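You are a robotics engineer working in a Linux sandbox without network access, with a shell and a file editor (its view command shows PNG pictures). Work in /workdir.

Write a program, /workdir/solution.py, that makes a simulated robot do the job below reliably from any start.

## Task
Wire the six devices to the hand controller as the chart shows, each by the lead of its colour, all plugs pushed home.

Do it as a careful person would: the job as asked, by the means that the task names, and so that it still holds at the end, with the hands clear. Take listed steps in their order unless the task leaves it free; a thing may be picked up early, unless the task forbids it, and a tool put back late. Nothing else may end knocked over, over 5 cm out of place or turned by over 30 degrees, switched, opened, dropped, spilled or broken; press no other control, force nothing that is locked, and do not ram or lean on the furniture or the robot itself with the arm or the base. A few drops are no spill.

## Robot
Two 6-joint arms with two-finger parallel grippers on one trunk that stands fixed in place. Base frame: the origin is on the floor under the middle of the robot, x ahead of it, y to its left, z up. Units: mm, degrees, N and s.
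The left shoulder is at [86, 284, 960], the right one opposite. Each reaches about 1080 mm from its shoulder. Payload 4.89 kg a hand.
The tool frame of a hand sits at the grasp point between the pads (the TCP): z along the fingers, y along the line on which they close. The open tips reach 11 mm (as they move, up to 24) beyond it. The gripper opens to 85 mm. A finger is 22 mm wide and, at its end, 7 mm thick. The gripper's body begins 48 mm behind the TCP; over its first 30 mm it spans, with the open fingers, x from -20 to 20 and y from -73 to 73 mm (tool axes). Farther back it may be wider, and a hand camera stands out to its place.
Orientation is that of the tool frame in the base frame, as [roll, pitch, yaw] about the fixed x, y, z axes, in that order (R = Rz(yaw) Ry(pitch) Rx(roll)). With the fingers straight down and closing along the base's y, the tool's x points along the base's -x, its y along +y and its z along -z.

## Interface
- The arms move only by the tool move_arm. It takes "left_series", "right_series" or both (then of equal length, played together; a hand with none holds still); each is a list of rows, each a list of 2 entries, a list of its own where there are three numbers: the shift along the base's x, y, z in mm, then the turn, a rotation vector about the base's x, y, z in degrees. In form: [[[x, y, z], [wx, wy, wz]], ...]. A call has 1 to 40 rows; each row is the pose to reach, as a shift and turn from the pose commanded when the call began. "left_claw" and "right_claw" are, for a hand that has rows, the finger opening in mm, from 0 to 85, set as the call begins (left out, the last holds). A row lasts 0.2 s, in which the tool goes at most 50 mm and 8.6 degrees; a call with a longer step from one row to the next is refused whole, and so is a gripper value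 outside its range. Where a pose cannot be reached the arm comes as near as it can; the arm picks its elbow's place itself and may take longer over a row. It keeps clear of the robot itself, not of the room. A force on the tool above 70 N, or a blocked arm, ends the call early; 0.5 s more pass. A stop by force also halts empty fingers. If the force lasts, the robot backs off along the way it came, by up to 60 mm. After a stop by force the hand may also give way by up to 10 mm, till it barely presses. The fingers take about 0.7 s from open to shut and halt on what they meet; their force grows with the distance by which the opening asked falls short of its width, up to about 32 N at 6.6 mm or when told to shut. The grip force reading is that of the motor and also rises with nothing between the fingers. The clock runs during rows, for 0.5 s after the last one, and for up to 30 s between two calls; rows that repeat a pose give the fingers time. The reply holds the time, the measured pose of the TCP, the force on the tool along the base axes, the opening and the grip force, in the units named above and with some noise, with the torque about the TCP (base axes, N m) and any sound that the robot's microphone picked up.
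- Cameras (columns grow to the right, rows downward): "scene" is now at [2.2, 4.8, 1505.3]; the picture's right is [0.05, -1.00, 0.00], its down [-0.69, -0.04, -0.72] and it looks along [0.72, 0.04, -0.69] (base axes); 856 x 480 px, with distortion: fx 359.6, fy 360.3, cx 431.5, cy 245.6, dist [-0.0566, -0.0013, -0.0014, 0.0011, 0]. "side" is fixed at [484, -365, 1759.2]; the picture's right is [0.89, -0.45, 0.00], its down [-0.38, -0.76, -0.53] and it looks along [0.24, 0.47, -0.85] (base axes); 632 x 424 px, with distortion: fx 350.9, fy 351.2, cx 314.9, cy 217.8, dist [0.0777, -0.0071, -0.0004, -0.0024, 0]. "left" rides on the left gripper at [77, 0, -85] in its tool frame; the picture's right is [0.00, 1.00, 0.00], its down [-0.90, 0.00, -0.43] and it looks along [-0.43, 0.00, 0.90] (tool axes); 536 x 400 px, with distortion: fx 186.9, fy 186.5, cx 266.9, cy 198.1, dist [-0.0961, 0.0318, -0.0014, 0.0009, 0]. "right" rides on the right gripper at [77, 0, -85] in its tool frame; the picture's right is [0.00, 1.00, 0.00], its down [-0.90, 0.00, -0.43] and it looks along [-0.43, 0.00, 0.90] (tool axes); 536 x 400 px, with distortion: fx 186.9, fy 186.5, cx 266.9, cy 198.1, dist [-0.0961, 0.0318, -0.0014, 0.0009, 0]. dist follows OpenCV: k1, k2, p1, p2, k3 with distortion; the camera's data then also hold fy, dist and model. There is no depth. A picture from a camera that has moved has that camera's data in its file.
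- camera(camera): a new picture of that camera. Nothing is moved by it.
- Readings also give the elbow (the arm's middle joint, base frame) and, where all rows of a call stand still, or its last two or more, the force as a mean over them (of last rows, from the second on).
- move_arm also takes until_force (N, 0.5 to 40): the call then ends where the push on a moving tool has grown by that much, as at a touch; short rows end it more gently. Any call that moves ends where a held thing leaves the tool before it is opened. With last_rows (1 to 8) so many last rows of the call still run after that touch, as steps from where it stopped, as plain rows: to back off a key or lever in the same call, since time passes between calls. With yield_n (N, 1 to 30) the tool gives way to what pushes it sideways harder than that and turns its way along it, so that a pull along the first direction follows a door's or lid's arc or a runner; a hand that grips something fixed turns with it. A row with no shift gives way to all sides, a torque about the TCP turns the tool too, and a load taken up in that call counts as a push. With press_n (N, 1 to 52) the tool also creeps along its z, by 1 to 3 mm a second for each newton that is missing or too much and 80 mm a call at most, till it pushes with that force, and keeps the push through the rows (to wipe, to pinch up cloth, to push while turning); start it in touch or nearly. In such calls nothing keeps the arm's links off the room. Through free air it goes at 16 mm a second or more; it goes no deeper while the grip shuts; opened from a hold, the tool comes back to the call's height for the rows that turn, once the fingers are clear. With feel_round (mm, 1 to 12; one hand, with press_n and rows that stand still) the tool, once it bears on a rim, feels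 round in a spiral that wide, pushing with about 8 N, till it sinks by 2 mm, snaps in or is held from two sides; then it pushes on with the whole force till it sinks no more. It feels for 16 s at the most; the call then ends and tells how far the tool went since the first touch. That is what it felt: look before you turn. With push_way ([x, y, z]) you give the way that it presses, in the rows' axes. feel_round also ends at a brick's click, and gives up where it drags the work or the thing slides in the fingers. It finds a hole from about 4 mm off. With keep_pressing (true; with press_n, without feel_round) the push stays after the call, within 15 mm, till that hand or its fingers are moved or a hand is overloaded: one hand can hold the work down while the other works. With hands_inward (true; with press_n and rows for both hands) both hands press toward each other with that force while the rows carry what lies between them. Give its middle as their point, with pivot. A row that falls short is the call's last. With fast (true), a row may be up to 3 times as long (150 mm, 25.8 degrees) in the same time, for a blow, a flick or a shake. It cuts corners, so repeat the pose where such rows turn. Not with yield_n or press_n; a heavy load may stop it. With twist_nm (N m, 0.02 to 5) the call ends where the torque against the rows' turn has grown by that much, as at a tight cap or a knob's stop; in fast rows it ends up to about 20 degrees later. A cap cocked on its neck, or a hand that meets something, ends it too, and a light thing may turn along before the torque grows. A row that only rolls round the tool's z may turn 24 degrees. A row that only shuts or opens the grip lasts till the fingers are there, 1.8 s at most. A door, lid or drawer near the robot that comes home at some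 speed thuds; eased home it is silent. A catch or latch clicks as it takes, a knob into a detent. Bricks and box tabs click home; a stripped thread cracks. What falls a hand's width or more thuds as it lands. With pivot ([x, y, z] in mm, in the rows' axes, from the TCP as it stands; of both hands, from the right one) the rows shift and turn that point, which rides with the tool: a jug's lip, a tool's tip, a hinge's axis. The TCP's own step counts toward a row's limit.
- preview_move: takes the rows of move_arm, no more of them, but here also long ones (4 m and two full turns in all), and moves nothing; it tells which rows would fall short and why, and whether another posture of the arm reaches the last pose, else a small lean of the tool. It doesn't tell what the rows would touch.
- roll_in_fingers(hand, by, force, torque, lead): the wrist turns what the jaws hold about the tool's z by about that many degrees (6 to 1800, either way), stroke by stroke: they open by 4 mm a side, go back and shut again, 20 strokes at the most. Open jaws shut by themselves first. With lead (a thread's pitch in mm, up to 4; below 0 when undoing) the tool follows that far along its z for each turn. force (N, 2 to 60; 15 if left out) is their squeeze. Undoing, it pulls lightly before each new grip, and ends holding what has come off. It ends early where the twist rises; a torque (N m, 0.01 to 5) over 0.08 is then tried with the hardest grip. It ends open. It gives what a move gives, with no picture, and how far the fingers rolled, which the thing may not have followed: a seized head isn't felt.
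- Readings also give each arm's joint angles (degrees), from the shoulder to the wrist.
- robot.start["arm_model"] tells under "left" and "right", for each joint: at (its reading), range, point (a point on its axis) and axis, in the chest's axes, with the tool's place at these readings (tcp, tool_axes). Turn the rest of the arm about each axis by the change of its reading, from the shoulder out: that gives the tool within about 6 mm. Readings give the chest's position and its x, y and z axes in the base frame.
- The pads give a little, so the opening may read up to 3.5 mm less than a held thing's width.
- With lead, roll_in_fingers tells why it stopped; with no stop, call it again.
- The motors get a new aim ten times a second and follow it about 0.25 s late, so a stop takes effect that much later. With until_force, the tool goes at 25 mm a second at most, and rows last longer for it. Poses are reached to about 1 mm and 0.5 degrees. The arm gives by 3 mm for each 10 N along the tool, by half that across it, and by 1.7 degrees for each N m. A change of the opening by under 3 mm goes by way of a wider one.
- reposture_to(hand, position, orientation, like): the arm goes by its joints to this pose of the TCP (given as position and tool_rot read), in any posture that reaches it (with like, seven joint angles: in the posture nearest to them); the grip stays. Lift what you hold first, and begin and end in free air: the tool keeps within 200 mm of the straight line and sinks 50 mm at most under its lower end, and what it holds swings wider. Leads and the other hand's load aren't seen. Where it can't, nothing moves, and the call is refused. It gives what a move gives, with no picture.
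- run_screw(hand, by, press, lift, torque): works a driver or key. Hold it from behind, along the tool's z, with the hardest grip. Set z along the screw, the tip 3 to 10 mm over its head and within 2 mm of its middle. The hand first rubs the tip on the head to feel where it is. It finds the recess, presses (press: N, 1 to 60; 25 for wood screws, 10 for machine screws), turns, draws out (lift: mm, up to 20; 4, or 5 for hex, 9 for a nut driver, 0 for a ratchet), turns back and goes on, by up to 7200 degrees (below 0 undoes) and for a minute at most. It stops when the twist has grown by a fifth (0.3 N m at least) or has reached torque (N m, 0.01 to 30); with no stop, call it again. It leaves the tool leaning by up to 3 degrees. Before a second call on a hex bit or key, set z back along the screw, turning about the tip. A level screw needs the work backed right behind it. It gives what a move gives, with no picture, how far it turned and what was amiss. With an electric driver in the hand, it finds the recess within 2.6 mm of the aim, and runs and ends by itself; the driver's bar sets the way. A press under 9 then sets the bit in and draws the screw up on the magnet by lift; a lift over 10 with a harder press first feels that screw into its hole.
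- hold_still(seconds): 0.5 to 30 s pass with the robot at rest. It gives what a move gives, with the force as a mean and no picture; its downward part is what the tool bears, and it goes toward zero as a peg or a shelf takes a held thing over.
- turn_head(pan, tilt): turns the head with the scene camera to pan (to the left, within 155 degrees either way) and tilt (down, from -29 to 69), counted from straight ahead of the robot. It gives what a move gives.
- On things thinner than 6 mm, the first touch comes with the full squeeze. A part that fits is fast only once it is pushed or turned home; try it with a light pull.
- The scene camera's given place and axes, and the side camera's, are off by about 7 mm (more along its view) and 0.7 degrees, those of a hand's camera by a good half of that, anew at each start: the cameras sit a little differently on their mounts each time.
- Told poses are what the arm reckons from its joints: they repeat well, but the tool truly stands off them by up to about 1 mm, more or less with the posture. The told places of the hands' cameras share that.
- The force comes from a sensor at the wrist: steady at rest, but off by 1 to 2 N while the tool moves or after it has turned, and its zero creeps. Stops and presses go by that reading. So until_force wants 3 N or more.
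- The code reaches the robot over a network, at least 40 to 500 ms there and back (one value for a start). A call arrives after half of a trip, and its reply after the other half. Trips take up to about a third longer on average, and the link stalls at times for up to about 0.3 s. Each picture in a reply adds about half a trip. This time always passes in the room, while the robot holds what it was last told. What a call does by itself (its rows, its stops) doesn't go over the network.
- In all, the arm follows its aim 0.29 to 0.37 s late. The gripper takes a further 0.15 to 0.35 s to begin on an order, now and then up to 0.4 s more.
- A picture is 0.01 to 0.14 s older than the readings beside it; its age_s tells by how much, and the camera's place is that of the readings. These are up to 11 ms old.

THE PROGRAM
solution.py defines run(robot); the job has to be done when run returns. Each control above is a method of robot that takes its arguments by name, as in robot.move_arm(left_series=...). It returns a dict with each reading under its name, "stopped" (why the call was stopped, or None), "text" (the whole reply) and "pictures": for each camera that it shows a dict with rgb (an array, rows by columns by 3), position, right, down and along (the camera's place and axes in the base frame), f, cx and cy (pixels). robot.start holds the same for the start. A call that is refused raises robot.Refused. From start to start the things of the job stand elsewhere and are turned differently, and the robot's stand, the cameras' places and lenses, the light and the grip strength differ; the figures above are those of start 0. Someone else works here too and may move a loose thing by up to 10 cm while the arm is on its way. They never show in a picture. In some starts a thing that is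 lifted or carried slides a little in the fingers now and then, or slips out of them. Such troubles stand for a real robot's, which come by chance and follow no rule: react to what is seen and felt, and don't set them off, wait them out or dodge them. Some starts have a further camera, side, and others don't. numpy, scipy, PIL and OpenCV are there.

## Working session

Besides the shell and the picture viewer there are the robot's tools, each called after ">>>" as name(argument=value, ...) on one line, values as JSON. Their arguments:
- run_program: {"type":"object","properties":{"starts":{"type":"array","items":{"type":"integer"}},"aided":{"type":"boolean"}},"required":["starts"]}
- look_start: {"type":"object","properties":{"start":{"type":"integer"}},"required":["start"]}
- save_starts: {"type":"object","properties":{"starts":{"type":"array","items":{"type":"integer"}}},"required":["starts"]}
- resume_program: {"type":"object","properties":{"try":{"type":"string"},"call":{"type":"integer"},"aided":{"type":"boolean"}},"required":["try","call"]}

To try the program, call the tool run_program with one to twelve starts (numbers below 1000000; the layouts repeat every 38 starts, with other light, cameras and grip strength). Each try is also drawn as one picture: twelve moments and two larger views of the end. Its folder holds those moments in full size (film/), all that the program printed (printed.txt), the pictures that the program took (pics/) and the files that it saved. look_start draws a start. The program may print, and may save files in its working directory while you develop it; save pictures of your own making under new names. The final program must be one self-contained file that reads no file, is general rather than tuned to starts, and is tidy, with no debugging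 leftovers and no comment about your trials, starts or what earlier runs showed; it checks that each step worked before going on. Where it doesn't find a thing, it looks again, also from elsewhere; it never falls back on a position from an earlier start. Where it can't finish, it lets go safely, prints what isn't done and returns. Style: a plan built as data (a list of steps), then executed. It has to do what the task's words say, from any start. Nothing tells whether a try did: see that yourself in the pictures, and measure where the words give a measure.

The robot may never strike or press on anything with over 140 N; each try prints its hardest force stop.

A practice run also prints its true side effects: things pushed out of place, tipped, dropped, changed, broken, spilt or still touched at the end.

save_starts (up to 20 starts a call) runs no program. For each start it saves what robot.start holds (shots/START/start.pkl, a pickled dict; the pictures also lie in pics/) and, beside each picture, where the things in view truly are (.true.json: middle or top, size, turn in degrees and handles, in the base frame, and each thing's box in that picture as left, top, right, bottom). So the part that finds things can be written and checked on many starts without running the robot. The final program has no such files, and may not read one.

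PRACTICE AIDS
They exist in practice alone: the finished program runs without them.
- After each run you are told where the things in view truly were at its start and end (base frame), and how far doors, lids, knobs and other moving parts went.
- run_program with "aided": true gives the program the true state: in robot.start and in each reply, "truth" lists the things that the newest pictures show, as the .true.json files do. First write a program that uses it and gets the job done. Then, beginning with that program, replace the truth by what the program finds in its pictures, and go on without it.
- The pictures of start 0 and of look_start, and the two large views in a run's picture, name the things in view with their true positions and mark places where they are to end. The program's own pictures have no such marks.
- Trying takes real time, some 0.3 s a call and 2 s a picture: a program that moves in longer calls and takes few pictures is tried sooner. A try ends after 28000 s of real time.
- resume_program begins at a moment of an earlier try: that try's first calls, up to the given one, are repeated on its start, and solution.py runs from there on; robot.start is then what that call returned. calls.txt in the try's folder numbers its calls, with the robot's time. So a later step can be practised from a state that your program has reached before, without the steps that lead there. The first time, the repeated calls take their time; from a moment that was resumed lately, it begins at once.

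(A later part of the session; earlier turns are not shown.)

```bash
cd /workdir && cat src/f_job.py
```

```text
# ---------------------------------------------------------------- the job

# A port is filled before a device's cable comes to hang over it.
ORDER = ("TOUCH", "TOUCH READER", "FORCE", "FORCE SENSOR", "LIGHT", "RING LIGHT",
         "POWER", "POWER SUPPLY", "WRIST", "PALM", "PALM CAMERA", "WRIST CAMERA")
ROUNDS = 3                      # the later rounds only do what is left undone
SWERVES = (0, 0, 25, -25)
STATIONS = [(-40, 0), (-40, 300), (-40, -300), (110, 400), (110, -400), (-40, 480), (-40, -480)]
HEAD_POSES = (None, (0, 45), (-20, 40), (20, 40))
PINCH = 22.0                    # opening of the fingers before they pinch a cable
SURE = 0.68                     # the score of a plug that is seen for sure
GAP_LIMIT = 2.2                 # a plug seen farther off its socket's face is not home
PATIENCE = 4                    # moves on a lead's second plug before the lead is laid out anew


class Job:
    """The two hands at the rig, and what is known of the leads."""

    def __init__(self, robot):
        self.link = Link(robot)
        self.arms = {name: Arm(self.link, name) for name in SIDE}
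        self.working = None
        self.seated, self.standing_off = set(), {}
        self.unchecked = False                              # leads were handled since the last inspection
        self.failures = dict.fromkeys(SOCKETS, 0)
        self.last_seen, self.side = {}, {}
        self.overview = None
        self.misses = {colour: [] for colour in CHART}      # places where a plug could not be used
        self.layings = dict.fromkeys(CHART, 0)
        self.moves = dict.fromkeys(CHART, 0)                # since the lead was last laid out

    def use(self, arm):
        """Give the room to this arm."""
        if self.working not in (None, arm):
            self.working.park()
        self.working = arm
        return arm

    def open_sockets(self, colour):
        return [socket for socket in CHART[colour] if socket not in self.seated]

    def anchor(self, colour):
        """The socket that holds one end of a half-finished lead."""
        return next((socket for socket in CHART[colour] if socket in self.seated), None)

    def loose_colours(self):
        return [colour for colour in CHART if self.open_sockets(colour)]

    # -------- looking

    def find_rig(self, attempt):
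        if HEAD_POSES[attempt]:
            self.link.call("turn_head", pan=HEAD_POSES[attempt][0], tilt=HEAD_POSES[attempt][1])
        frame = spot_rig(self.link.picture("scene"))
        if frame is None:
            raise Setback("the controller is not seen")
        for arm in self.arms.values():
            arm.frame = frame

    def measure_rig(self, name, attempt):
        """Fix the rig's place, as this arm reckons it, and its camera's mount by the sockets' holes."""
        arm = self.use(self.arms[name])
        s, aside = arm.side, (0, 30, -30)[attempt] * Y
        arm.travel(pose(-30, 40 * s, HIGH, 0, 35).moved(aside), claw=85)
        picture = arm.picture()
        view = View(picture, arm.frame)
        blue = blueness(view, grid(np.arange(-150, -20, 5), np.arange(-200, 200, 5), 0))
        frame, covered = fit_controller(picture, arm.frame, blue, unhidden(view, arm.pose, arm.opening))
        if covered < 0.5:
            raise Setback(f"the {name} hand does not see the controller")
        arm.frame, mount, pictures = frame, np.zeros(6), []
        for x, y, z, yaw, lean in ((-10, 0, 125, 0, 35), (-25, -40, 80, 0, 25), (-25, 70, 80, 0, 25),
                                   (-30, 70, 95, -40, 35), (-30, 10, 95, 35, 35), (-40, 30, 70, 0, 45),
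                                   (-30, 30, 130, 0, 15)):
            arm.move(pose(x, y * s, z, yaw * s, lean).moved(aside), settle=2)
            pictures.append(arm.picture())
        for reach in (8, 3, 2):
            frame, mount = adjust(pictures, frame, mount, reach)
        arm.frame, arm.mount = frame, mount

    def look_at(self, place):
        """A picture from high over this place on the table."""
        x, y = np.clip(place[0], -60, 120), np.clip(place[1], -500, 500)
        arm = self.working if self.working and abs(y) < 60 else self.arms["left" if y > 0 else "right"]
        self.use(arm).travel(pose(x, y, HIGH, 0, 15 if x > 50 else 5), claw=85)
        return arm.look()

    def survey(self, name, attempt):
        """Note where the leads lie on this arm's side."""
        for station in STATIONS:
            if station[1] * SIDE[name] > 0:
                sight = self.look_at(np.add(station, (20 * attempt, 0)))
                for colour in CHART:
                    plugs = [plug for plug in sight.plugs(colour) if plug.score > SURE][:2]
                    if len(plugs) > len(self.last_seen.get(colour, [])):
                        self.last_seen[colour] = [plug.centre for plug in plugs]

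    def missed(self, plug):
        return sum(distance(plug.centre, place) < 15 for place in self.misses[plug.colour])

    def trust(self, plug):
        return plug.score - 0.2 * (self.missed(plug) >= 2)

    def find(self, colour):
        """A lead's loose plugs, the handiest first: looked for where they should be, then all over."""
        anchor, count = self.anchor(colour), len(self.open_sockets(colour))
        hint = np.mean(self.last_seen.get(colour, [np.zeros(3)]), axis=0)
        found, sights = [], {}
        for place in [hint + X * 15] + sorted(STATIONS, key=lambda station: distance(station, hint)):
            if anchor and distance(place, SOCKETS[anchor]) > CABLE + 100:
                continue
            sight = self.look_at(place)
            for plug in sight.plugs(colour):
                if not anchor or distance(plug.tail, seated_plug(anchor).tail) < CABLE + 25:
                    found.append(plug)
                    sights[id(plug)] = sight
            found = distinct(found)
            if sum(self.trust(plug) > SURE for plug in found) >= count:
                break

        found = sorted(found, key=self.trust, reverse=True)[:count]
        if not found:
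            return []
        self.last_seen[colour] = [plug.centre for plug in found]
        if not anchor:
            self.side[colour] = 1 if sum(plug.centre[1] for plug in found) > 0 else -1
        side = self.side[colour]

        def merit(plug):
            """A lead lies out best from the plug from which it curls toward its own side of the table."""
            curl = sum(other.centre - plug.centre for other in found) @ turn(plug.yaw)[:, 1] * side
            crowding = sights[id(plug)].crowding(plug.centre, plug.yaw, plug.shape.width, self.loose_colours())
            return plug.score + 0.2 * (curl > 0) - crowding - 0.25 * self.missed(plug)

        found = sorted(found, key=merit, reverse=True)
        self.overview = sights[id(found[0])]
        return found

    # -------- choosing

    def grips(self, plug, socket=None, margin=0.0):
        """The grips that can take up this plug, best first; with a socket, also put it in there."""
        arms = sorted(self.arms.values(), key=lambda arm: -arm.side * plug.centre[1])
        if not self.anchor(plug.colour):        # only that arm can lay the lead out on its side
            arms = [arm for arm in arms if arm.side == self.side[plug.colour]]
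        leans = (20, 26, 32, 12) if socket else (20, 26, 32, 10, 0, -12)
        for reverse in (False,) if socket else (False, True):
            for lean, arm in itertools.product(leans, arms):
                grip = Grip(arm, lean, reverse)
                if (socket is None or grip.suits(seated_plug(socket))) and grip.suits(plug, margin):
                    yield grip

    def best_spot(self, spots, penalty, usable):
        """Of these poses for a plug, the usable one with most room and least penalty."""
        colour = spots[0].colour
        room = self.overview.room([other for other in self.loose_colours() if other != colour])
        loops = [sorted(SOCKETS[socket][1] for socket in CHART[other])
                 for other in CHART if not self.open_sockets(other)]

        def cost(spot):
            places = np.array([spot.along(d) for d in (-35, -22, -10, 0, 12, 25)])
            apart = min([max(low - y, y - high) for low, high in loops for y in places[:, 1]], default=99)
            return penalty(spot) - min(on_map(room, places).min(), 28) - min(apart, 80) / 2

        spot = next(filter(usable, sorted(spots, key=cost)), None)
        if spot is None:
            raise Setback(f"there is no place to lay the {colour} plug")
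        return spot

    # -------- acting

    def take(self, grip, plug):
        """Look closely at the plug and close the hand on it; returns the grip as it was made."""
        self.use(grip.arm)
        self.misses[plug.colour].append(plug.centre)
        plug, sight = grip.examine(plug)
        if sight.crowding(plug.centre, plug.yaw, plug.shape.width, CHART) > 0.06:
            grip = replace(grip, clearance=4.5)
        if not grip.suits(plug, margin=-1.5):
            raise Setback(f"the {plug.colour} plug can't be gripped as it lies")
        grip = grip.close_on(plug)
        self.misses[plug.colour].pop()
        return grip

    def lay_out(self, grip, goal, landing):
        """Hoist a loose lead, which untwists it, and let its other plug come down at the landing."""
        colour = goal.colour
        self.last_seen[colour], self.misses[colour], self.moves[colour] = [landing], [], 0
        self.layings[colour] += 1
        grip.hoist(goal, landing)

    def plug_in(self, grip, socket):
        """Seat the held plug, or else lay it down again."""
        plug = seated_plug(socket)
        try:
            if not self.anchor(plug.colour):
                x = LANDING_X[self.layings[plug.colour] % len(LANDING_X)]
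                self.lay_out(grip, plug, np.array([x, plug.centre[1] + SPAN * grip.arm.side, 0]))
            grip.insert(socket, SWERVES[self.failures[socket] % len(SWERVES)])
        except Setback as setback:
            self.failures[socket] += 1
            if not grip.holds(plug.colour):
                raise
            print(f"{socket}: {setback}")
            self.put_down(grip, socket)
        else:
            self.seated.add(socket)

    def put_down(self, grip, socket):
        """Lay the held plug on clear table, its cable stretched, so that a hand can take it to the socket."""
        colour = COLOUR_OF[socket]
        anchor, side = self.anchor(colour), self.side[colour]

        def spots(xs, ys, yaws):
            return [Plug(colour, np.array([x, side * y, SHAPES[colour].height / 2]), side * yaw)
                    for x, y, yaw in itertools.product(xs, ys, yaws)]

        def usable(spot):
            return grip.suits(spot) and any(self.grips(spot, socket, 10))

        def strain(spot):
            reach = np.linalg.norm(spot.tail - seated_plug(anchor).tail)
            return (max(reach - SPAN, 0) + abs(reach - 240) / 5 + abs(spot.yaw - 70 * side) / 6
                    + abs(spot.centre[0] - LANDING_X[0]) / 8)

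        if anchor:
            spot = self.best_spot(spots((-115, -100, -85, -70), range(-90, 400, 15), (35, 70, 100)), strain, usable)
            grip.carry(spot)
            self.last_seen[colour] = [spot.centre]
        else:
            choices = spots((130, 160), range(320, 510, 15), (0,)) + spots((-85, -70), range(0, 210, 15), (-90,))
            spot = self.best_spot(choices, lambda spot: -spot.centre[0] / 10, usable)
            grip.back_away()
            self.lay_out(grip, spot, spot.along(40 - SPAN) * (1, 1, 0))
            self.last_seen[colour].append(spot.centre)
        grip.lay(spot)

    def drag(self, plug, socket):
        """Draw a plug that can't be gripped into the open by its cable."""
        self.overview = self.look_at(plug.tail)
        arm, colours = self.working, self.loose_colours()
        holds = [Pose(np.r_[place[:2], 0.8], wrap(2 * yaw) / 2) for place, yaw in self.overview.cable(plug)]
        holds = [hold for hold in holds[3:] if arm.can_take(hold, PINCH, 3)][:8]
        if not holds:
            raise Setback(f"neither the {plug.colour} plug nor its cable can be gripped")
        hold = min(holds, key=lambda hold: self.overview.crowding(hold.tip, hold.yaw, 10, colours))
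        spots = [replace(plug, centre=plug.centre + (x, y, 0))
                 for x in range(-150, 61, 15) for y in range(-90, 91, 15) if np.hypot(x, y) > 40]

        def usable(spot):
            end = hold.moved(spot.centre - plug.centre)
            way = np.linspace(plug.centre, spot.centre, 6)
            return (min(end.tip[0], spot.centre[0]) > -140 and abs(spot.centre[1]) < 560
                    and rig_distance(way).min() > min(rig_distance(plug.centre) - 1, 15)
                    and arm.can_take(end, PINCH) and any(self.grips(spot, socket, 10)))

        spot = self.best_spot(spots, lambda spot: distance(spot.centre, plug.centre) / 6, usable)
        arm.travel(hold.at_height(25), claw=PINCH)
        arm.go(hold, step=3, settle=2, until_force=5)
        arm.go(claw=0, settle=4)
        if not 1.5 < arm.opening < 5.5:
            raise Setback(f"the grip on the {plug.colour} cable reads {arm.opening:.1f} mm")
        end = hold.moved(spot.centre - plug.centre)
        arm.go(hold.moved(Z * 8), end.moved(Z * 8), end.moved(Z), step=8, until_force=SNAG)
        arm.go(claw=PINCH, settle=3)
        self.last_seen[plug.colour] = [spot.centre]

    def grip_seated(self, socket, gap=0.0):
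        """Close a hand on the plug in this socket, the hand from its lead's side if that reaches."""
        plug = seated_plug(socket, gap)
        grip = min(self.grips(plug, socket), key=lambda grip: grip.arm.side != self.side[plug.colour])
        self.use(grip.arm).travel(grip.pose_for(plug).at_height(CARRY + 20), claw=plug.shape.width + 14)
        return grip.close_on(plug)

    def start_over(self, colour):
        """Take a half-finished lead out of its socket, lay it out anew and plug it in again."""
        anchor = self.anchor(colour)
        grip = self.grip_seated(anchor)
        grip.draw_out(anchor)
        self.seated.remove(anchor)
        self.side[colour] = grip.arm.side
        grip.back_away()
        self.plug_in(grip, CHART[colour][0])

    def advance(self, colour):
        """Make the next move toward having this lead in its sockets."""
        socket, anchor = self.open_sockets(colour)[0], self.anchor(colour)
        self.moves[colour] += 1
        plugs = [] if anchor and self.moves[colour] > PATIENCE else self.find(colour)
        untried = [plug for plug in plugs if self.missed(plug) < 2]
        for goal, plug in itertools.product((socket, None), untried):
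            for grip in self.grips(plug, goal):
                grip = self.take(grip, plug)
                if grip.on_edge and grip.tip_over(self.moves[colour]):
                    return self.misses[colour].append(plug.centre)
                return self.plug_in(grip, socket) if goal and not grip.on_edge else self.put_down(grip, socket)
        for plug in sorted(plugs, key=lambda plug: (self.missed(plug), plug.centre[0])):
            self.misses[colour].append(plug.centre)
            return self.drag(plug, socket if abs(plug.yaw) < 135 else None)
        if not anchor:
            raise Setback(f"no {colour} plug is seen")
        return self.start_over(colour)

    def let_go(self):
        """Set down whatever the working hand still holds."""
        arm = self.working
        if arm and arm.holding:
            here = arm.aim
            if here.tip[2] > 20 and not any(distance(here.tip, seated_plug(s).centre) < 8 for s in self.seated):
                there = Pose(np.array([LANE, here.tip[1], max(here.tip[2], 60)]), 75 * arm.side, 20)
                arm.go(there, there.moved(Y * arm.side * there.tip[2] / 3).at_height(30), step=15, until_force=SNAG)
                arm.go(arm.aim.at_height(6), step=6, until_force=6)
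            arm.go(claw=arm.opening + 13, settle=3)

    def fill(self, socket, attempt):
        """One move toward having a plug in this socket; False while there is more to do."""
        if socket not in self.seated:
            self.unchecked = True
            self.advance(COLOUR_OF[socket])
        return socket in self.seated

    def rig_views(self, x, z, lean, ys):
        """Pictures along the rig, as pairs of a filled socket and a view that shows it."""
        for y in sorted(ys, key=lambda y: -y * self.working.side):
            arm = self.use(self.arms["left" if y > 0 else "right"])
            arm.travel(pose(x, y, z, 0, lean), claw=85)
            view = View(arm.picture(), arm.frame, arm.mount)
            yield from ((socket, view) for socket in sorted(self.seated) if abs(SOCKETS[socket][1] - y) < 100)

    def inspect(self, due, attempt):
        """See which plugs have come out and which stand off their sockets, when that is due or after a pop."""
        if not (due and self.unchecked or "pop" in self.link.sounds):
            return
        self.seated -= {socket for socket, view in self.rig_views(-10, 140, 30, (130, 0, -130))
                        if find_hole(view, socket, 2) is not None}
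        gaps = {}
        for socket, view in self.rig_views(85, HIGH, 10, (160, 55, -55, -160)):
            gaps[socket] = min(plug_gap(view, socket), gaps.get(socket, np.inf))
        self.standing_off = {socket: gap for socket, gap in gaps.items() if gap > GAP_LIMIT}
        self.link.sounds.clear()
        self.unchecked = False

    def press_home(self, attempt):
        for socket, gap in list(self.standing_off.items()):
            grip = self.grip_seated(socket, gap)
            if grip.arm.go(grip.pose_for(seated_plug(socket, -14)), step=2, until_force=PUSH):
                del self.standing_off[socket]
            grip.release()
        return not self.standing_off

    def park(self, attempt):
        for arm in self.arms.values():
            arm.park()
        self.working = None


@dataclass(frozen=True)
class Step:
    """A step of the plan. Its action is given the attempt's number, and returns False to be called again."""
    title: str
    action: object
    attempts: int = 3
    vital: bool = False


def make_plan(job):
    do = functools.partial
    plan = [Step("clearing the view", job.park, vital=True),
            Step("finding the rig", job.find_rig, len(HEAD_POSES), vital=True)]
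    for name in SIDE:
        plan += [Step(f"measuring the rig with the {name} hand", do(job.measure_rig, name), vital=True),
                 Step(f"looking over the {name} leads", do(job.survey, name))]
    for _ in range(ROUNDS):
        for socket in ORDER:
            plan += [Step(f"the {COLOUR_OF[socket]} lead to {socket}", do(job.fill, socket), 12),
                     Step("checking for a pulled plug", do(job.inspect, False))]
        plan += [Step("checking the sockets", do(job.inspect, True)),
                 Step("pressing home plugs that stand off", job.press_home, 1)]
    return plan


def perform(job, step):
    """Work at a step until it is done or its attempts are used up; whether it is done."""
    for attempt in range(step.attempts):
        try:
            if step.action(attempt) is not False:
                return True
        except Setback as setback:
            print(f"{step.title}: {setback}")
            job.let_go()
    return False


def run(robot):
    job = Job(robot)
    for step in make_plan(job):
        if not perform(job, step) and step.vital:
            break
    perform(job, Step("taking the hands away", job.park))
    undone = [socket for socket in SOCKETS if socket not in job.seated or socket in job.standing_off]
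    print("Not done, no plug is home in: " + ", ".join(undone) if undone else "All twelve plugs are home.")
```

```bash
cd /workdir && cat src/y_dev.py src/z_base.py src/z_exp.py; ls tmp; ls runs | tail -20; cat tmp/lg.sh; cat tmp/cal.py
```

```text
# ---- development logging (not part of the final program)
import pickle as _pk, traceback as _tb
_log = open("log.txt", "w")
_state = dict(n=0, clock=0, data=[])
def LOG(*a):
    print(f"[{_state['n']:03d} {_state['clock']:.0f}]", *a, file=_log, flush=True)
def _f(v):
    if isinstance(v, Plug): return f"<{v.colour} {np.round(v.centre,1).tolist()} y{v.yaw:.0f} s{v.score:.2f}>"
    if isinstance(v, Pose): return f"<{np.round(v.tip,1).tolist()} y{v.yaw:.0f} l{v.lean:.0f}{' t%.0f' % v.tilt if abs(v.tilt) > 2 else ''}>"
    if isinstance(v, Grip): return f"<{v.arm.name} l{v.lean} c{v.clearance:.1f}{' rev' if v.reverse else ''}{' EDGE' if v.on_edge else ''}>"
    if isinstance(v, np.ndarray): return str(np.round(v, 1).tolist())
    if isinstance(v, (list, tuple)): return "[" + ", ".join(_f(x) for x in v[:4]) + "]"
    if isinstance(v, (Sight, Job)) or callable(v): return ""
    return str(v)
def _wrap(cls, name, quiet=False):
    fn = getattr(cls, name)
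    def w(*a, **k):
        if not quiet: LOG(">", name, *[_f(x) for x in a])
        try: r = fn(*a, **k)
        except Setback as e:
            if not getattr(e, "logged", 0): LOG("!!", name, e); e.logged = 1
            raise
        if r is not None: LOG("<", name, _f(r))
        if name == "measure_rig":
            arm = a[0].arms[a[1]]; LOG("CAL", arm.name, [float(x) for x in (*arm.frame.origin, arm.frame.yaw, *arm.mount)])
        return r
    setattr(cls, name, w)
for _n in "measure_rig find let_go put_down drag start_over grip_seated".split(): _wrap(Job, _n)
for _n in "best_spot advance".split(): _wrap(Job, _n, True)
for _n in "examine close_on lay insert hoist draw_out tip_over".split(): _wrap(Grip, _n)
_wrap(Grip, "is_fast", True)
_pg = plug_gap
def plug_gap(view, socket):
    g = _pg(view, socket); LOG("   gap", socket, g); return g
_go = Arm.go
def _go2(self, *t, **k):
    n = len(self.link.sounds); r = _go(self, *t, **k)
    heard = [l for l in self.reply["text"].splitlines() if l.startswith("heard")]
    if r or heard or self.link.sounds[n:] or self.pose.tip[2] < 100 and (k.get("step", 40) < 10 or "claw" in k or k.get("settle") == 3):
        LOG("   go", self.name[0], _f(self.pose), "F", _f(self.force), "w", self.opening, {a: b for a, b in k.items() if a in ("claw", "until_force", "feel_round", "press_n")}, (r or "").split("): ")[-1][:24], *heard)
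    if r and "short" in r: LOG(self.reply["text"])
    return r
Arm.go = _go2
def _pic2(self):
    reply = self.link.call("camera", camera=self.name)
    LOG("   pic", self.name, _f(self.pose), "w", self.opening)
    T = []
    for t in reply.get("truth") or []:
        if "plug" in t["name"]:
            c = t["name"].split()[0]; yaw = t["yaw"] + 90 - self.frame.yaw
            p = self.frame.from_base(t["centre"]) + turn(yaw)[:, 0] * (10 - SHAPES[c].tip) / 2
            T.append((c, p, wrap(yaw)))
            if np.linalg.norm(p[:2] - self.pose.tip[:2]) < 30: LOG("      true", c, _f(p), round(wrap(yaw), 1))
    _state["data"].append((_state["n"], self.name, (self.pose.tip, self.pose.yaw, self.pose.lean), self.opening, T))
    return reply["pictures"][self.name]
Arm.picture = _pic2
class _Spy:
    def __init__(s, r): s._r = r
    def __getattr__(s, n):
        v = getattr(s._r, n)
        if n in ("start", "Refused"): return v
        def w(*a, **k):
            r = v(*a, **k); _state["n"] += 1
            if isinstance(r, dict): _state["clock"] = r.get("clock", _state["clock"])
            return r
        return w
_fill = Job.fill
class _Cap(Exception): pass
_CAP = [1800]
def _fill2(self, socket, attempt):
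    todo = socket not in self.seated
    if todo and _state["clock"] > _CAP[0]:
        print("CAP; open:", [s for s in SOCKETS if s not in self.seated]); self.park(0); raise _Cap
    if todo: LOG("== fill", socket, attempt)
    try: return _fill(self, socket, attempt)
    finally:
        if todo and (attempt > 0 or socket not in self.seated): LOG("scene"); self.link.picture("scene")
Job.fill = _fill2
_print = print
_printed = []
def print(*a, **k):
    if "file" in k: return _print(*a, **k)
    LOG("PRINT", *a); _printed.append(1)
    if len(_printed) < 5 or not ":" in str(a[0]) or "Not done" in str(a[0]): _print(*a)
_run = run
def run(robot):
    robot = _Spy(robot)
    try: _run(robot)
    except _Cap: pass
    except Exception:
        LOG(_tb.format_exc()); print(_tb.format_exc()[-600:])
    robot.camera(camera="scene")
    _pk.dump(_state["data"], open("data.pkl", "wb"))
    print("clock", _state["clock"], "calls", _state["n"])

def setup(robot, cal, seated=(), **seen):
    job = Job(robot)
    for h, v in cal.items():
        a = job.arms[h]; a.frame = Frame(np.array(v[:3]), v[3]); a.mount = np.array(v[4:])
    job.seated = set(seated)
    for c in CHART: job.side[c] = 1 if c in ("blue", "green", "white") else -1
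    job.last_seen = {c: [np.array([*p, 0.])] for c, p in seen.items()}
    job.working = min(job.arms.values(), key=lambda a: a.pose.tip[2])
    return job
def show(a, tag):
    print(tag, _f(a.pose), "F", _f(a.force), "w", a.opening, (a.reply["stopped"] or "")[:60])

def setup(robot, cal, seated=(), **seen):
    job = Job(robot)
    for h, v in cal.items():
        a = job.arms[h]; a.frame = Frame(np.array(v[:3]), v[3]); a.mount = np.array(v[4:])
    job.seated = set(seated)
    for c in CHART: job.side[c] = 1 if c in ("blue", "green", "white") else -1
    job.last_seen = {c: [np.array([*p, 0.])] for c, p in seen.items()}
    job.working = min(job.arms.values(), key=lambda a: a.pose.tip[2])
    return job
def show(a, tag):
    print(tag, _f(a.pose), "F", _f(a.force), "w", a.opening, (a.reply["stopped"] or "")[:60])
CAL = {"left": [790.4003296023525, -50.04718767819573, 740.4685843947602, -0.07876312970333794, 1.8410846952378497, -0.7189026901266892, 1.1043296511924756, -0.10542863947190932, -0.3596600121314818, -0.22573878369125505], "right": [790.2522328287446, -50.367364297088315, 741.1739046920972, 0.023371950154456325, 0.9083002357607802, -0.5279281741212333, -0.7891037462951161, 0.16564689151951192, 0.19696540613580082, -0.4594576961732341]}
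def _run(robot):
    job = setup(robot, CAL, ORDER)
    def tops():
        for y in (150, 50, -50, -150):
            arm = job.use(job.arms["left" if y > 0 else "right"])
            arm.travel(pose(105, y, HIGH, 0, 10), claw=85); arm.picture()
    tops()
    for s, d in (("FORCE", 5), ("FORCE SENSOR", 6), ("PALM", 5), ("PALM CAMERA", 6), ("WRIST", 5), ("WRIST CAMERA", 6), ("POWER", 6), ("LIGHT", 5)):
        try:
            g = job.grip_seated(s); g.arm.go(g.arm.aim.moved(-X * d), step=2, settle=5); g.release()
        except Setback as e:
            print(s, e); job.let_go()
    tops()
    for s in ("FORCE", "PALM CAMERA", "TOUCH READER"):
        g = job.grip_seated(s); g.arm.go(settle=3, press_n=PUSH, push_way=(g.arm.frame.axes @ X).tolist()); g.arm.go(settle=6, press_n=PUSH, push_way=(g.arm.frame.axes @ X).tolist()); g.release()
    tops()
    job.park(0)
a.png
b.png
ba.py
ba0.pkl
cal.py
cl.py
cl2.py
cross.py
cross2.py
dat.py
drift.py
edge.py
ev.py
ev2.py
ev2.txt
ev2b.txt
explore_head.py
final.py
frames.pkl
gap.py
gap2.py
gap3.py
geo.py
hist.py
ins.py
land.py
lay.py
lg.sh
m0.png
m12.png
m18.png
m24.png
m30.png
m36.png
m6.png
mock.py
mont.py
pl.py
pp.py
pq.py
reach.py
reach2.py
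rect.py
rigs.pkl
rigstat.py
sc.py
scn.py
024_start43
024_start44
024_start48
024_start50
024_start55
024_start59
024_start63
024_start69
025_start38
025_start39
025_start41
025_start42
025_start45
025_start46
025_start47
025_start49
025_start51
025_start52
025_start53
025_start54
#!/bin/bash
# lg.sh RUN FROM TO [v]
if [ -n "$4" ]; then awk -F'[][ ]' -v a=$2 -v b=$3 '$2>=a && $2<=b' runs/$1/log.txt | cut -c1-190
else awk -F'[][ ]' -v a=$2 -v b=$3 '$2>=a && $2<=b' runs/$1/log.txt | grep -v "   go \|> find\|> close_on\|PRINT\| scene" | cut -c1-170; fi
import sys
print("CAL = {"+", ".join('"%s": %s'%(l.split()[3],l.split(' ',4)[4].strip()) for l in open(f'/workdir/runs/{sys.argv[1]}/log.txt') if ' CAL ' in l)+"}")
```

View /workdir/tmp/a.png

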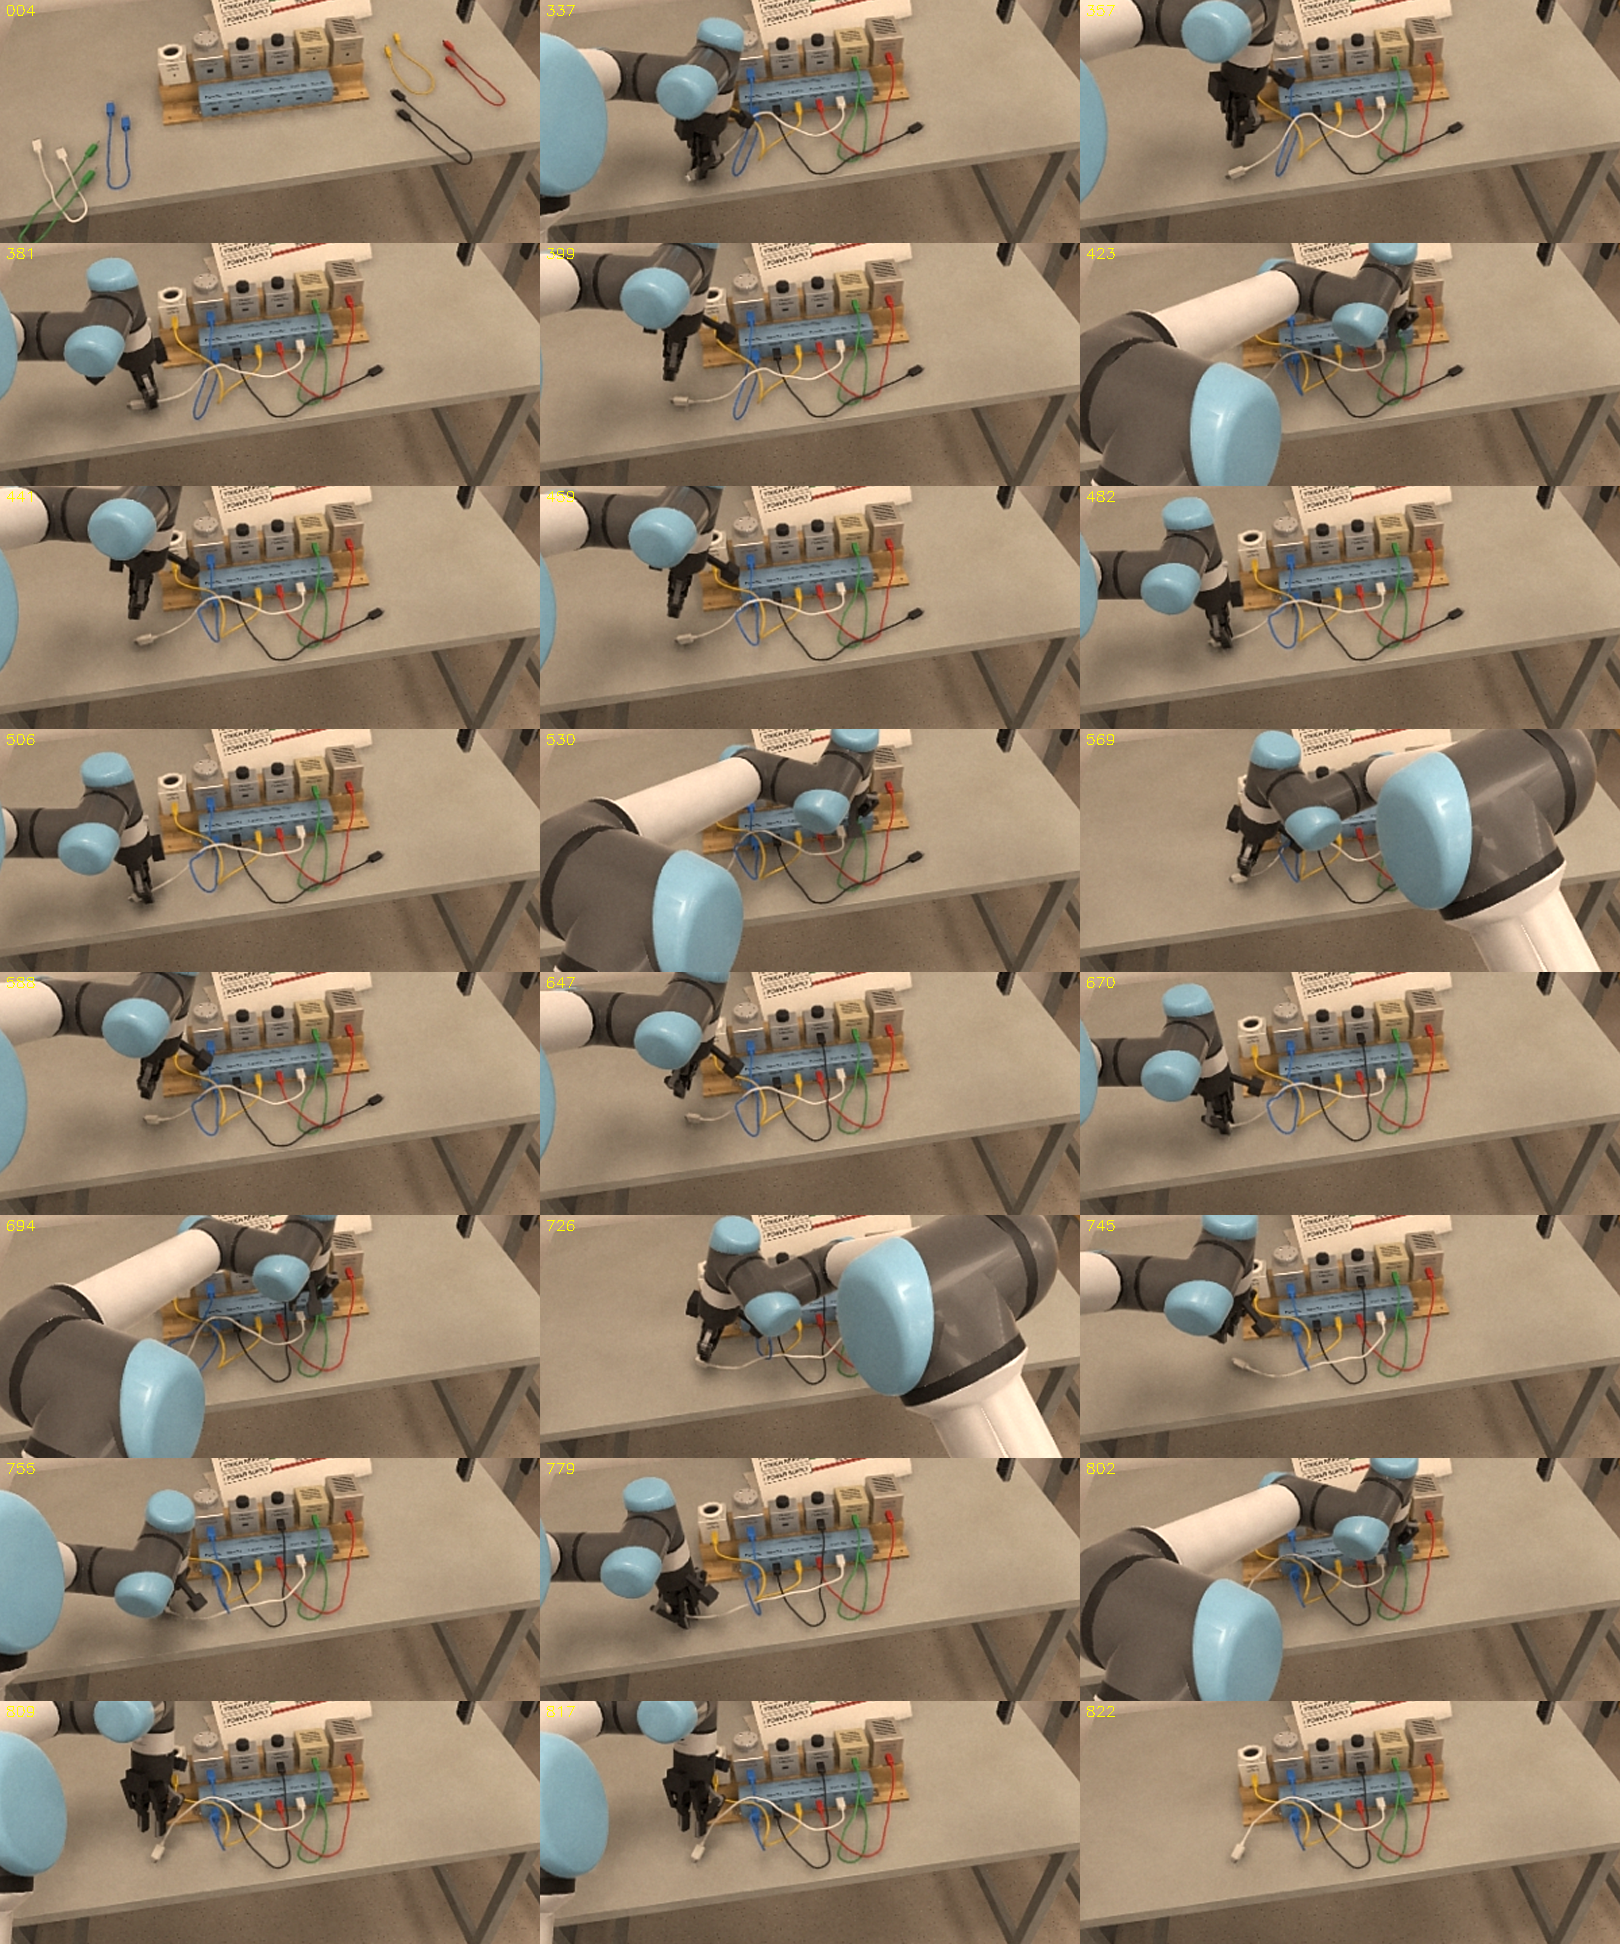

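```bash
cd /workdir && tmp/lg.sh 025_start41 280 540 | cut -c1-150
```

```text
[280 703] < is_fast True
[282 706] == fill PALM CAMERA 0
[285 710]    pic left <[-59.9, 206.3, 174.9] y0 l5> w 85.2
[285 710] < find [<white [-136.8, 243.8, 5.5] y110 s0.85>]
[285 710] > examine <left l20 c1.5> <white [-136.8, 243.8, 5.5] y110 s0.85>
[287 716]    pic left <[-136.7, 242.9, 65.2] y110 l20> w 30.8
[287 716]       true white [-136.6, 243.1, 10.0] 113.0
[287 716] < examine [<white [-138.6, 241.4, 5.5] y113 s0.73>, ]
[291 724] !! close_on the grip on the white plug reads 18.8 mm
[292 724] > let_go 
[293 726] == fill PALM CAMERA 1
[296 733]    pic left <[-60.2, 243.6, 175.6] y-0 l5> w 85.2
[296 733] < find [<white [-139.2, 242.6, 5.5] y112 s0.86>]
[296 733] > examine <left l20 c1.5> <white [-139.2, 242.6, 5.5] y112 s0.86>
[298 739]    pic left <[-138.6, 242.0, 64.4] y112 l20> w 31.6
[298 739]       true white [-139.7, 243.1, 11.0] 122.0
[298 739] < examine [<white [-142.1, 242.0, 5.5] y117 s0.74>, ]
[302 748] < close_on <left l20 c1.7 EDGE>
[302 748] > tip_over <left l20 c1.7 EDGE> 2
[310 766] < tip_over True
[311 766] == fill PALM CAMERA 2
[314 772]    pic left <[-59.7, 243.4, 174.8] y0 l5> w 85.2
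[316 775]    pic left <[-40.2, 299.4, 175.2] y0 l5> w 85.2
[318 779]    pic left <[-40.6, 0.4, 174.8] y-0 l5> w 85.2
[321 787]    pic right <[-40.3, -300.1, 174.9] y0 l5> w 84.8
[323 790]    pic right <[110.0, -400.3, 174.9] y-0 l15> w 84.8
[325 793]    pic right <[-40.0, -479.3, 175.2] y-0 l5> w 84.8
[325 793] < find [<white [-137.3, 242.3, 5.5] y101 s0.83>]
[325 793] > drag  <white [-137.3, 242.3, 5.5] y101 s0.83> PALM CAMERA
[328 800]    pic left <[-60.4, 218.1, 174.4] y0 l5> w 85.2
[328 800] < best_spot <white [-107.3, 302.3, 5.5] y101 s0.83>
[334 815] == fill PALM CAMERA 3
[337 820]    pic left <[-60.5, 302.4, 175.4] y-0 l5> w 85.2
[337 820] < find [<white [-100.0, 278.6, 5.5] y89 s0.82>]
[337 820] > examine <left l20 c1.5> <white [-100.0, 278.6, 5.5] y89 s0.82>
[339 826]    pic left <[-100.2, 277.3, 65.1] y89 l20> w 31.2
[339 826]       true white [-99.6, 279.1, 7.0] 113.0
[339 826] < examine [<white [-99.7, 279.9, 5.5] y88 s0.97>, ]
[343 834] < close_on <left l20 c1.5 EDGE>
[343 834] > tip_over <left l20 c1.5 EDGE> 4
[351 853] < tip_over True
[352 853] == fill PALM CAMERA 4
[352 853] > start_over  white
[352 853] > grip_seated  PALM
[358 866] < close_on <left l20 c1.9>
[358 866] < grip_seated <left l20 c1.9>
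[358 866] > draw_out <left l20 c1.9> PALM
[360 871] > hoist <left l20 c1.9> <white [-15.0, -69.0, 32.0] y0 s0.00> [-60.0, 206.0, 0.0]
[365 903] > insert <left l20 c1.9> PALM 0
[372 919] < is_fast True
[375 922] == fill PALM CAMERA 5
[378 926]    pic left <[-45.1, 205.9, 174.7] y-0 l5> w 85.2
[378 926] < find [<white [-89.8, 269.4, 5.5] y98 s0.81>]
[378 926] > examine <left l20 c1.5> <white [-89.8, 269.4, 5.5] y98 s0.81>
[380 932]    pic left <[-89.4, 268.2, 65.1] y98 l20> w 30.8
[380 932]       true white [-89.9, 266.6, 10.0] -176.0
[380 932] < examine [<white [-90.5, 273.3, 5.5] y92 s0.81>, ]
[384 940] < close_on <left l20 c1.5 EDGE>
[384 940] > tip_over <left l20 c1.5 EDGE> 1
[392 958] < tip_over True
[393 958] == fill PALM CAMERA 6
[396 964]    pic left <[-59.9, 269.7, 174.8] y0 l5> w 85.2
[396 964]       true white [-83.9, 264.7, 11.0] 176.0
[396 964] < find [<white [-83.0, 266.0, 5.5] y90 s0.85>]
[396 964] > examine <left l20 c1.5> <white [-83.0, 266.0, 5.5] y90 s0.85>
[398 969]    pic left <[-82.9, 265.1, 64.6] y90 l20> w 31.2
[398 969]       true white [-83.9, 264.7, 11.0] 176.0
[398 969] < examine [<white [-83.1, 271.7, 5.5] y84 s0.82>, ]
[402 978] < close_on <left l20 c1.4 EDGE>
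[402 978] > tip_over <left l20 c1.4 EDGE> 2
[410 996] < tip_over True
[411 996] == fill PALM CAMERA 7
[414 1001]    pic left <[-60.0, 266.1, 175.0] y0 l5> w 85.2
[414 1001]       true white [-81.9, 264.7, 11.0] 169.0
[416 1004]    pic left <[-40.1, 300.0, 174.8] y0 l5> w 85.2
[418 1007]    pic left <[-40.1, 0.1, 175.1] y0 l5> w 85.2
[421 1015]    pic right <[-39.7, -300.1, 174.6] y-0 l5> w 84.8
[423 1018]    pic right <[110.3, -400.1, 175.4] y0 l15> w 84.8
[425 1021]    pic right <[-40.5, -479.8, 175.3] y0 l5> w 84.8
[425 1021] < find [<white [-81.2, 266.1, 5.5] y84 s0.86>]
[425 1021] > drag  <white [-81.2, 266.1, 5.5] y84 s0.86> PALM CAMERA
[428 1027]    pic left <[-60.5, 241.3, 174.8] y-0 l5> w 85.2
[428 1027] < best_spot <white [-81.2, 311.1, 5.5] y84 s0.86>
[434 1042] == fill PALM CAMERA 8
[437 1048]    pic left <[-60.3, 311.7, 175.2] y0 l5> w 85.2
[439 1050]    pic left <[-39.6, 299.7, 174.9] y0 l5> w 85.2
[441 1054]    pic left <[-40.1, 0.5, 174.6] y-0 l5> w 85.2
[444 1063]    pic right <[-40.0, -299.6, 174.5] y-0 l5> w 84.8
[446 1066]    pic right <[110.4, -400.2, 175.1] y0 l15> w 84.8
[448 1068]    pic right <[-40.0, -480.0, 174.9] y0 l5> w 84.8
[448 1068] < find [<white [-85.8, 277.9, 5.5] y86 s0.86>]
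[448 1068] > drag  <white [-85.8, 277.9, 5.5] y86 s0.86> PALM CAMERA
[451 1075]    pic left <[-60.0, 253.4, 174.0] y-0 l5> w 85.2
[451 1075] < best_spot <white [-115.8, 307.9, 5.5] y86 s0.86>
[458 1091] == fill PALM CAMERA 9
[458 1091] > start_over  white
[458 1091] > grip_seated  PALM
[464 1105] < close_on <left l20 c1.1>
[464 1105] < grip_seated <left l20 c1.1>
[464 1105] > draw_out <left l20 c1.1> PALM
[466 1110] > hoist <left l20 c1.1> <white [-15.0, -69.0, 32.0] y0 s0.00> [-100.0, 206.0, 0.0]
[471 1142] > insert <left l20 c1.1> PALM 0
[478 1158] < is_fast True
[481 1160] == fill PALM CAMERA 10
[484 1165]    pic left <[-59.9, 206.0, 174.5] y0 l5> w 85.2
[484 1165] < find [<white [-152.0, 220.5, 5.5] y145 s0.86>]
[485 1168] > examine <right l20 c1.5> <white [-152.0, 220.5, 5.5] y145 s0.86>
[488 1176]    pic right <[-151.2, 220.0, 65.2] y145 l20> w 31.2
[488 1176]       true white [-151.8, 220.2, 9.8] 145.1
[488 1176] < examine [<white [-157.9, 224.9, 5.5] y145 s0.72>, ]
[492 1184] < close_on <right l20 c1.8>
[492 1184] > insert <right l20 c1.8> PALM CAMERA 0
[511 1237] > draw_out <right l20 c1.8> PALM CAMERA
[512 1241] !! insert the plug did not go home in PALM CAMERA
[512 1241] > put_down  <right l20 c1.8> PALM CAMERA
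[512 1241] < best_spot <white [-70.0, 225.0, 5.5] y70 s0.00>
[514 1246] > lay <right l20 c1.8> <white [-70.0, 225.0, 5.5] y70 s0.00>
[519 1253] == fill PALM CAMERA 11
[523 1263]    pic left <[-55.1, 225.1, 174.6] y0 l5> w 85.2
[523 1263]       true white [-76.7, 236.0, 13.0] 127.0
[523 1263] < find [<white [-74.5, 236.7, 5.5] y81 s0.82>]
[523 1263] > examine <left l20 c1.5> <white [-74.5, 236.7, 5.5] y81 s0.82>
[525 1268]    pic left <[-74.0, 235.2, 65.1] y81 l20> w 31.2
[525 1268]       true white [-76.7, 236.0, 13.0] 127.0
[525 1268] < examine [<white [-75.0, 242.0, 5.5] y75 s0.86>, ]
[529 1276] < close_on <left l20 c1.3 EDGE>
[529 1276] > tip_over <left l20 c1.3 EDGE> 2
[537 1295] < tip_over True
[538 1295] == fill WRIST CAMERA 0
```

```bash
cd /workdir && cat tmp/hist.py; cat tmp/pp.py; cat tmp/land.py; cat tmp/dat.py
```

```text
"""hist.py RUNGLOB : for each seated plug, when its true place first left home"""
import sys,glob,pickle,numpy as np
sys.path.insert(0,'/workdir')
import solution as S
for run in sorted(r for a in sys.argv[1:] for r in glob.glob('runs/'+a)):
    D=pickle.load(open(run+'/data.pkl','rb')); st={}; ev=[]
    for n,h,p,o,T in D:
        for c,pos,yaw in T:
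            for s in S.CHART[c]:
                d=pos-S.seated_plug(s).centre
                if np.linalg.norm(d)<16:
                    home=abs(d[0])<2.2
                    if st.get(s,(True,))[0]!=home: ev.append((n,s,'home' if home else 'OUT',d.round(1).tolist()))
                    st[s]=(home,d)
    print(run[5:],len(st),ev)
"""pp.py RUN n1 n2 ... : montage of the hand pictures whose log call numbers are given"""
import sys,glob,re
sys.path.insert(0,'/workdir/tmp')
import cv2, numpy as np
def table(run):
    files=[f for f in sorted(glob.glob(run+'/pics/*.png'),key=lambda f:int(f.split('/')[-1].split('_')[0])) if '/000' not in f and ('left' in f or 'right' in f)]
    ns=[int(l[1:].split()[0]) for l in open(run+'/log.txt') if '   pic ' in l]
    assert len(files)==len(ns),(len(files),len(ns))
    return dict(zip(ns,files))
if __name__=='__main__':
    run='runs/'+sys.argv[1]; T=table(run); ims=[]
    for n in sys.argv[2:]:
        im=cv2.imread(T[int(n)])[:330]; im=np.clip(im*1.25,0,255).astype(np.uint8); cv2.putText(im,n,(5,15),0,.5,(0,255,255),1); ims.append(im)
    cols=3 if len(ims)>4 else 2; n=len(ims); ims+=[ims[0]*0]*cols
    out=np.vstack([np.hstack(ims[i:i+cols]) for i in range(0,n,cols)])
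    if cols==2: out=cv2.resize(out,None,fx=1.4,fy=1.4,interpolation=cv2.INTER_CUBIC)
    cv2.imwrite('tmp/a.png',out)
import sys,glob,re,numpy as np
P=r'<(\w+) (\[.*?\]) y(-?\d+) s([\d.]+)>'
rows=[]
for run in sorted(r for a in sys.argv[1:] for r in glob.glob('runs/'+a)):
    L=open(run+'/log.txt').read().split('\n'); pair={}; held=None; st={}; done=set()
    for i,l in enumerate(L):
        if '> find' in l: c=l.split()[-1]; n0=i
        if '< find' in l:
            f=[(m[0],np.array(eval(m[1])),float(m[2]),float(m[3])) for m in re.findall(P,l)]
            if isinstance(st.get(c),tuple) and c not in done:
                done.add(c); rows.append((c,st[c][0],run[5:],st[c][1],'->',[(p[1][:2].round().astype(int).tolist(),int(p[2])) for p in f]))
            pair[c]=f
        elif '> close_on' in l: m=re.search(P,l); held=(m[1],np.array(eval(m[2])),float(m[3]))
        elif '> hoist' in l and held[0] not in st:
            o=max(pair[held[0]],key=lambda p:np.linalg.norm(p[1]-held[1])); a=np.radians(held[2]); d=o[1]-held[1]; lat=-d[0]*np.sin(a)+d[1]*np.cos(a)
            st[held[0]]=('inner' if lat*held[1][1]>0 else 'outer',(*held[1][:2].round().astype(int).tolist(),int(held[2])))
for r in sorted(rows): print(*r)
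import sys,glob,re,json,pickle
sys.path.insert(0,'/workdir'); sys.path.insert(0,'/workdir/tmp')
import numpy as np, cv2
from geo import load
import solution as S
def cal(run):
    out={}
    import os
    txt=open(run+'/printed.txt').read()
    for f in glob.glob(run+'/**/log.txt',recursive=True): txt+=open(f).read()
    for l in txt.split('\n'):
        if 'CAL ' in l:
            l=l[l.index('CAL '):]
            v=eval(l.split(' ',2)[2]); out[l.split()[1]]=(S.Frame(np.array(v[:3]),v[3]),np.array(v[4:]))
    return out
def views(run,hand=None):
    c=cal(run); out=[]
    for f in sorted(glob.glob(run+'/pics/*.png')):
        h=f[:-4].split('_')[-1]
        if h in c and '/000' not in f and hand in (None,h):
            v=S.View(load(f[:-4]),*c[h]); v.name=f.split('/')[-1][:-4]; out.append(v)
    return out
def view(run,name):
    c=cal(run); f=glob.glob(f'{run}/pics/{name}*.png')[0]; h=f[:-4].split('_')[-1]
    return S.View(load(f[:-4]),*c[h])
def sheet(ims,cols,out='tmp/a.png'):
    n=len(ims); ims=list(ims)+[ims[0]*0]*cols
    cv2.imwrite(out,np.vstack([np.hstack(ims[i:i+cols]) for i in range(0,n,cols)])[...,::-1].astype(np.uint8))
def truth(s,frame):
    T={}
    for cc in ['scene','left','right','side']:
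        for t in json.load(open(f'/workdir/shots/{s%38}/pics/000_{cc}.true.json'))['things']:
            if 'plug' in t['name']: T[(t['name'],tuple(t['centre']))]=t
    out=[]
    for k,t in sorted(T.items()):
        c=k[0].split()[0]; yaw=t['yaw']+90-frame.yaw
        out.append((c,frame.from_base(k[1])+S.turn(yaw)[:,0]*(10-S.SHAPES[c].tip)/2,yaw))
    return out
def hand_of(v,frame):
    p=v.picture; r,d,a=(np.array(p[k]) for k in ('right','down','along'))
    s,c=np.sin(np.radians(25.5)),np.cos(np.radians(25.5))
    A=np.array([-c*d-s*a,r,-s*d+c*a]).T; tcp=np.array(p['position'])-A@[77,0,-85]
    arm=S.Arm.__new__(S.Arm); arm.frame=frame
    return arm.as_pose(tcp,A)
def sight(run,name,opening=85):
    v=view(run,name); h=glob.glob(f'{run}/pics/{name}*.png')[0][:-4].split('_')[-1]
    return S.Sight(v,hand_of(v,cal(run)[h][0]),opening)
PAL={'white':(255,255,255),'black':(255,0,255),'yellow':(255,255,0),'green':(0,255,0),'blue':(0,80,255),'red':(255,0,0)}
def paint(s):
    im=s.view.rgb*.3
    for c,m in s.colours.items(): im=im+(m*s.free)[...,None]*np.array(PAL[c])*.8
    im[...,2]+=(1-s.free)*70
    return np.clip(im,0,255).astype(np.uint8)
def draw(im,v,plug,col=(0,255,255),k=1,off=(0,0)):
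    for part in plug.parts():
        cv2.polylines(im,[cv2.convexHull((((v.project(part)-off+.5)*k-.5)*16).astype(np.int32))],True,col,1,cv2.LINE_AA,4)
```

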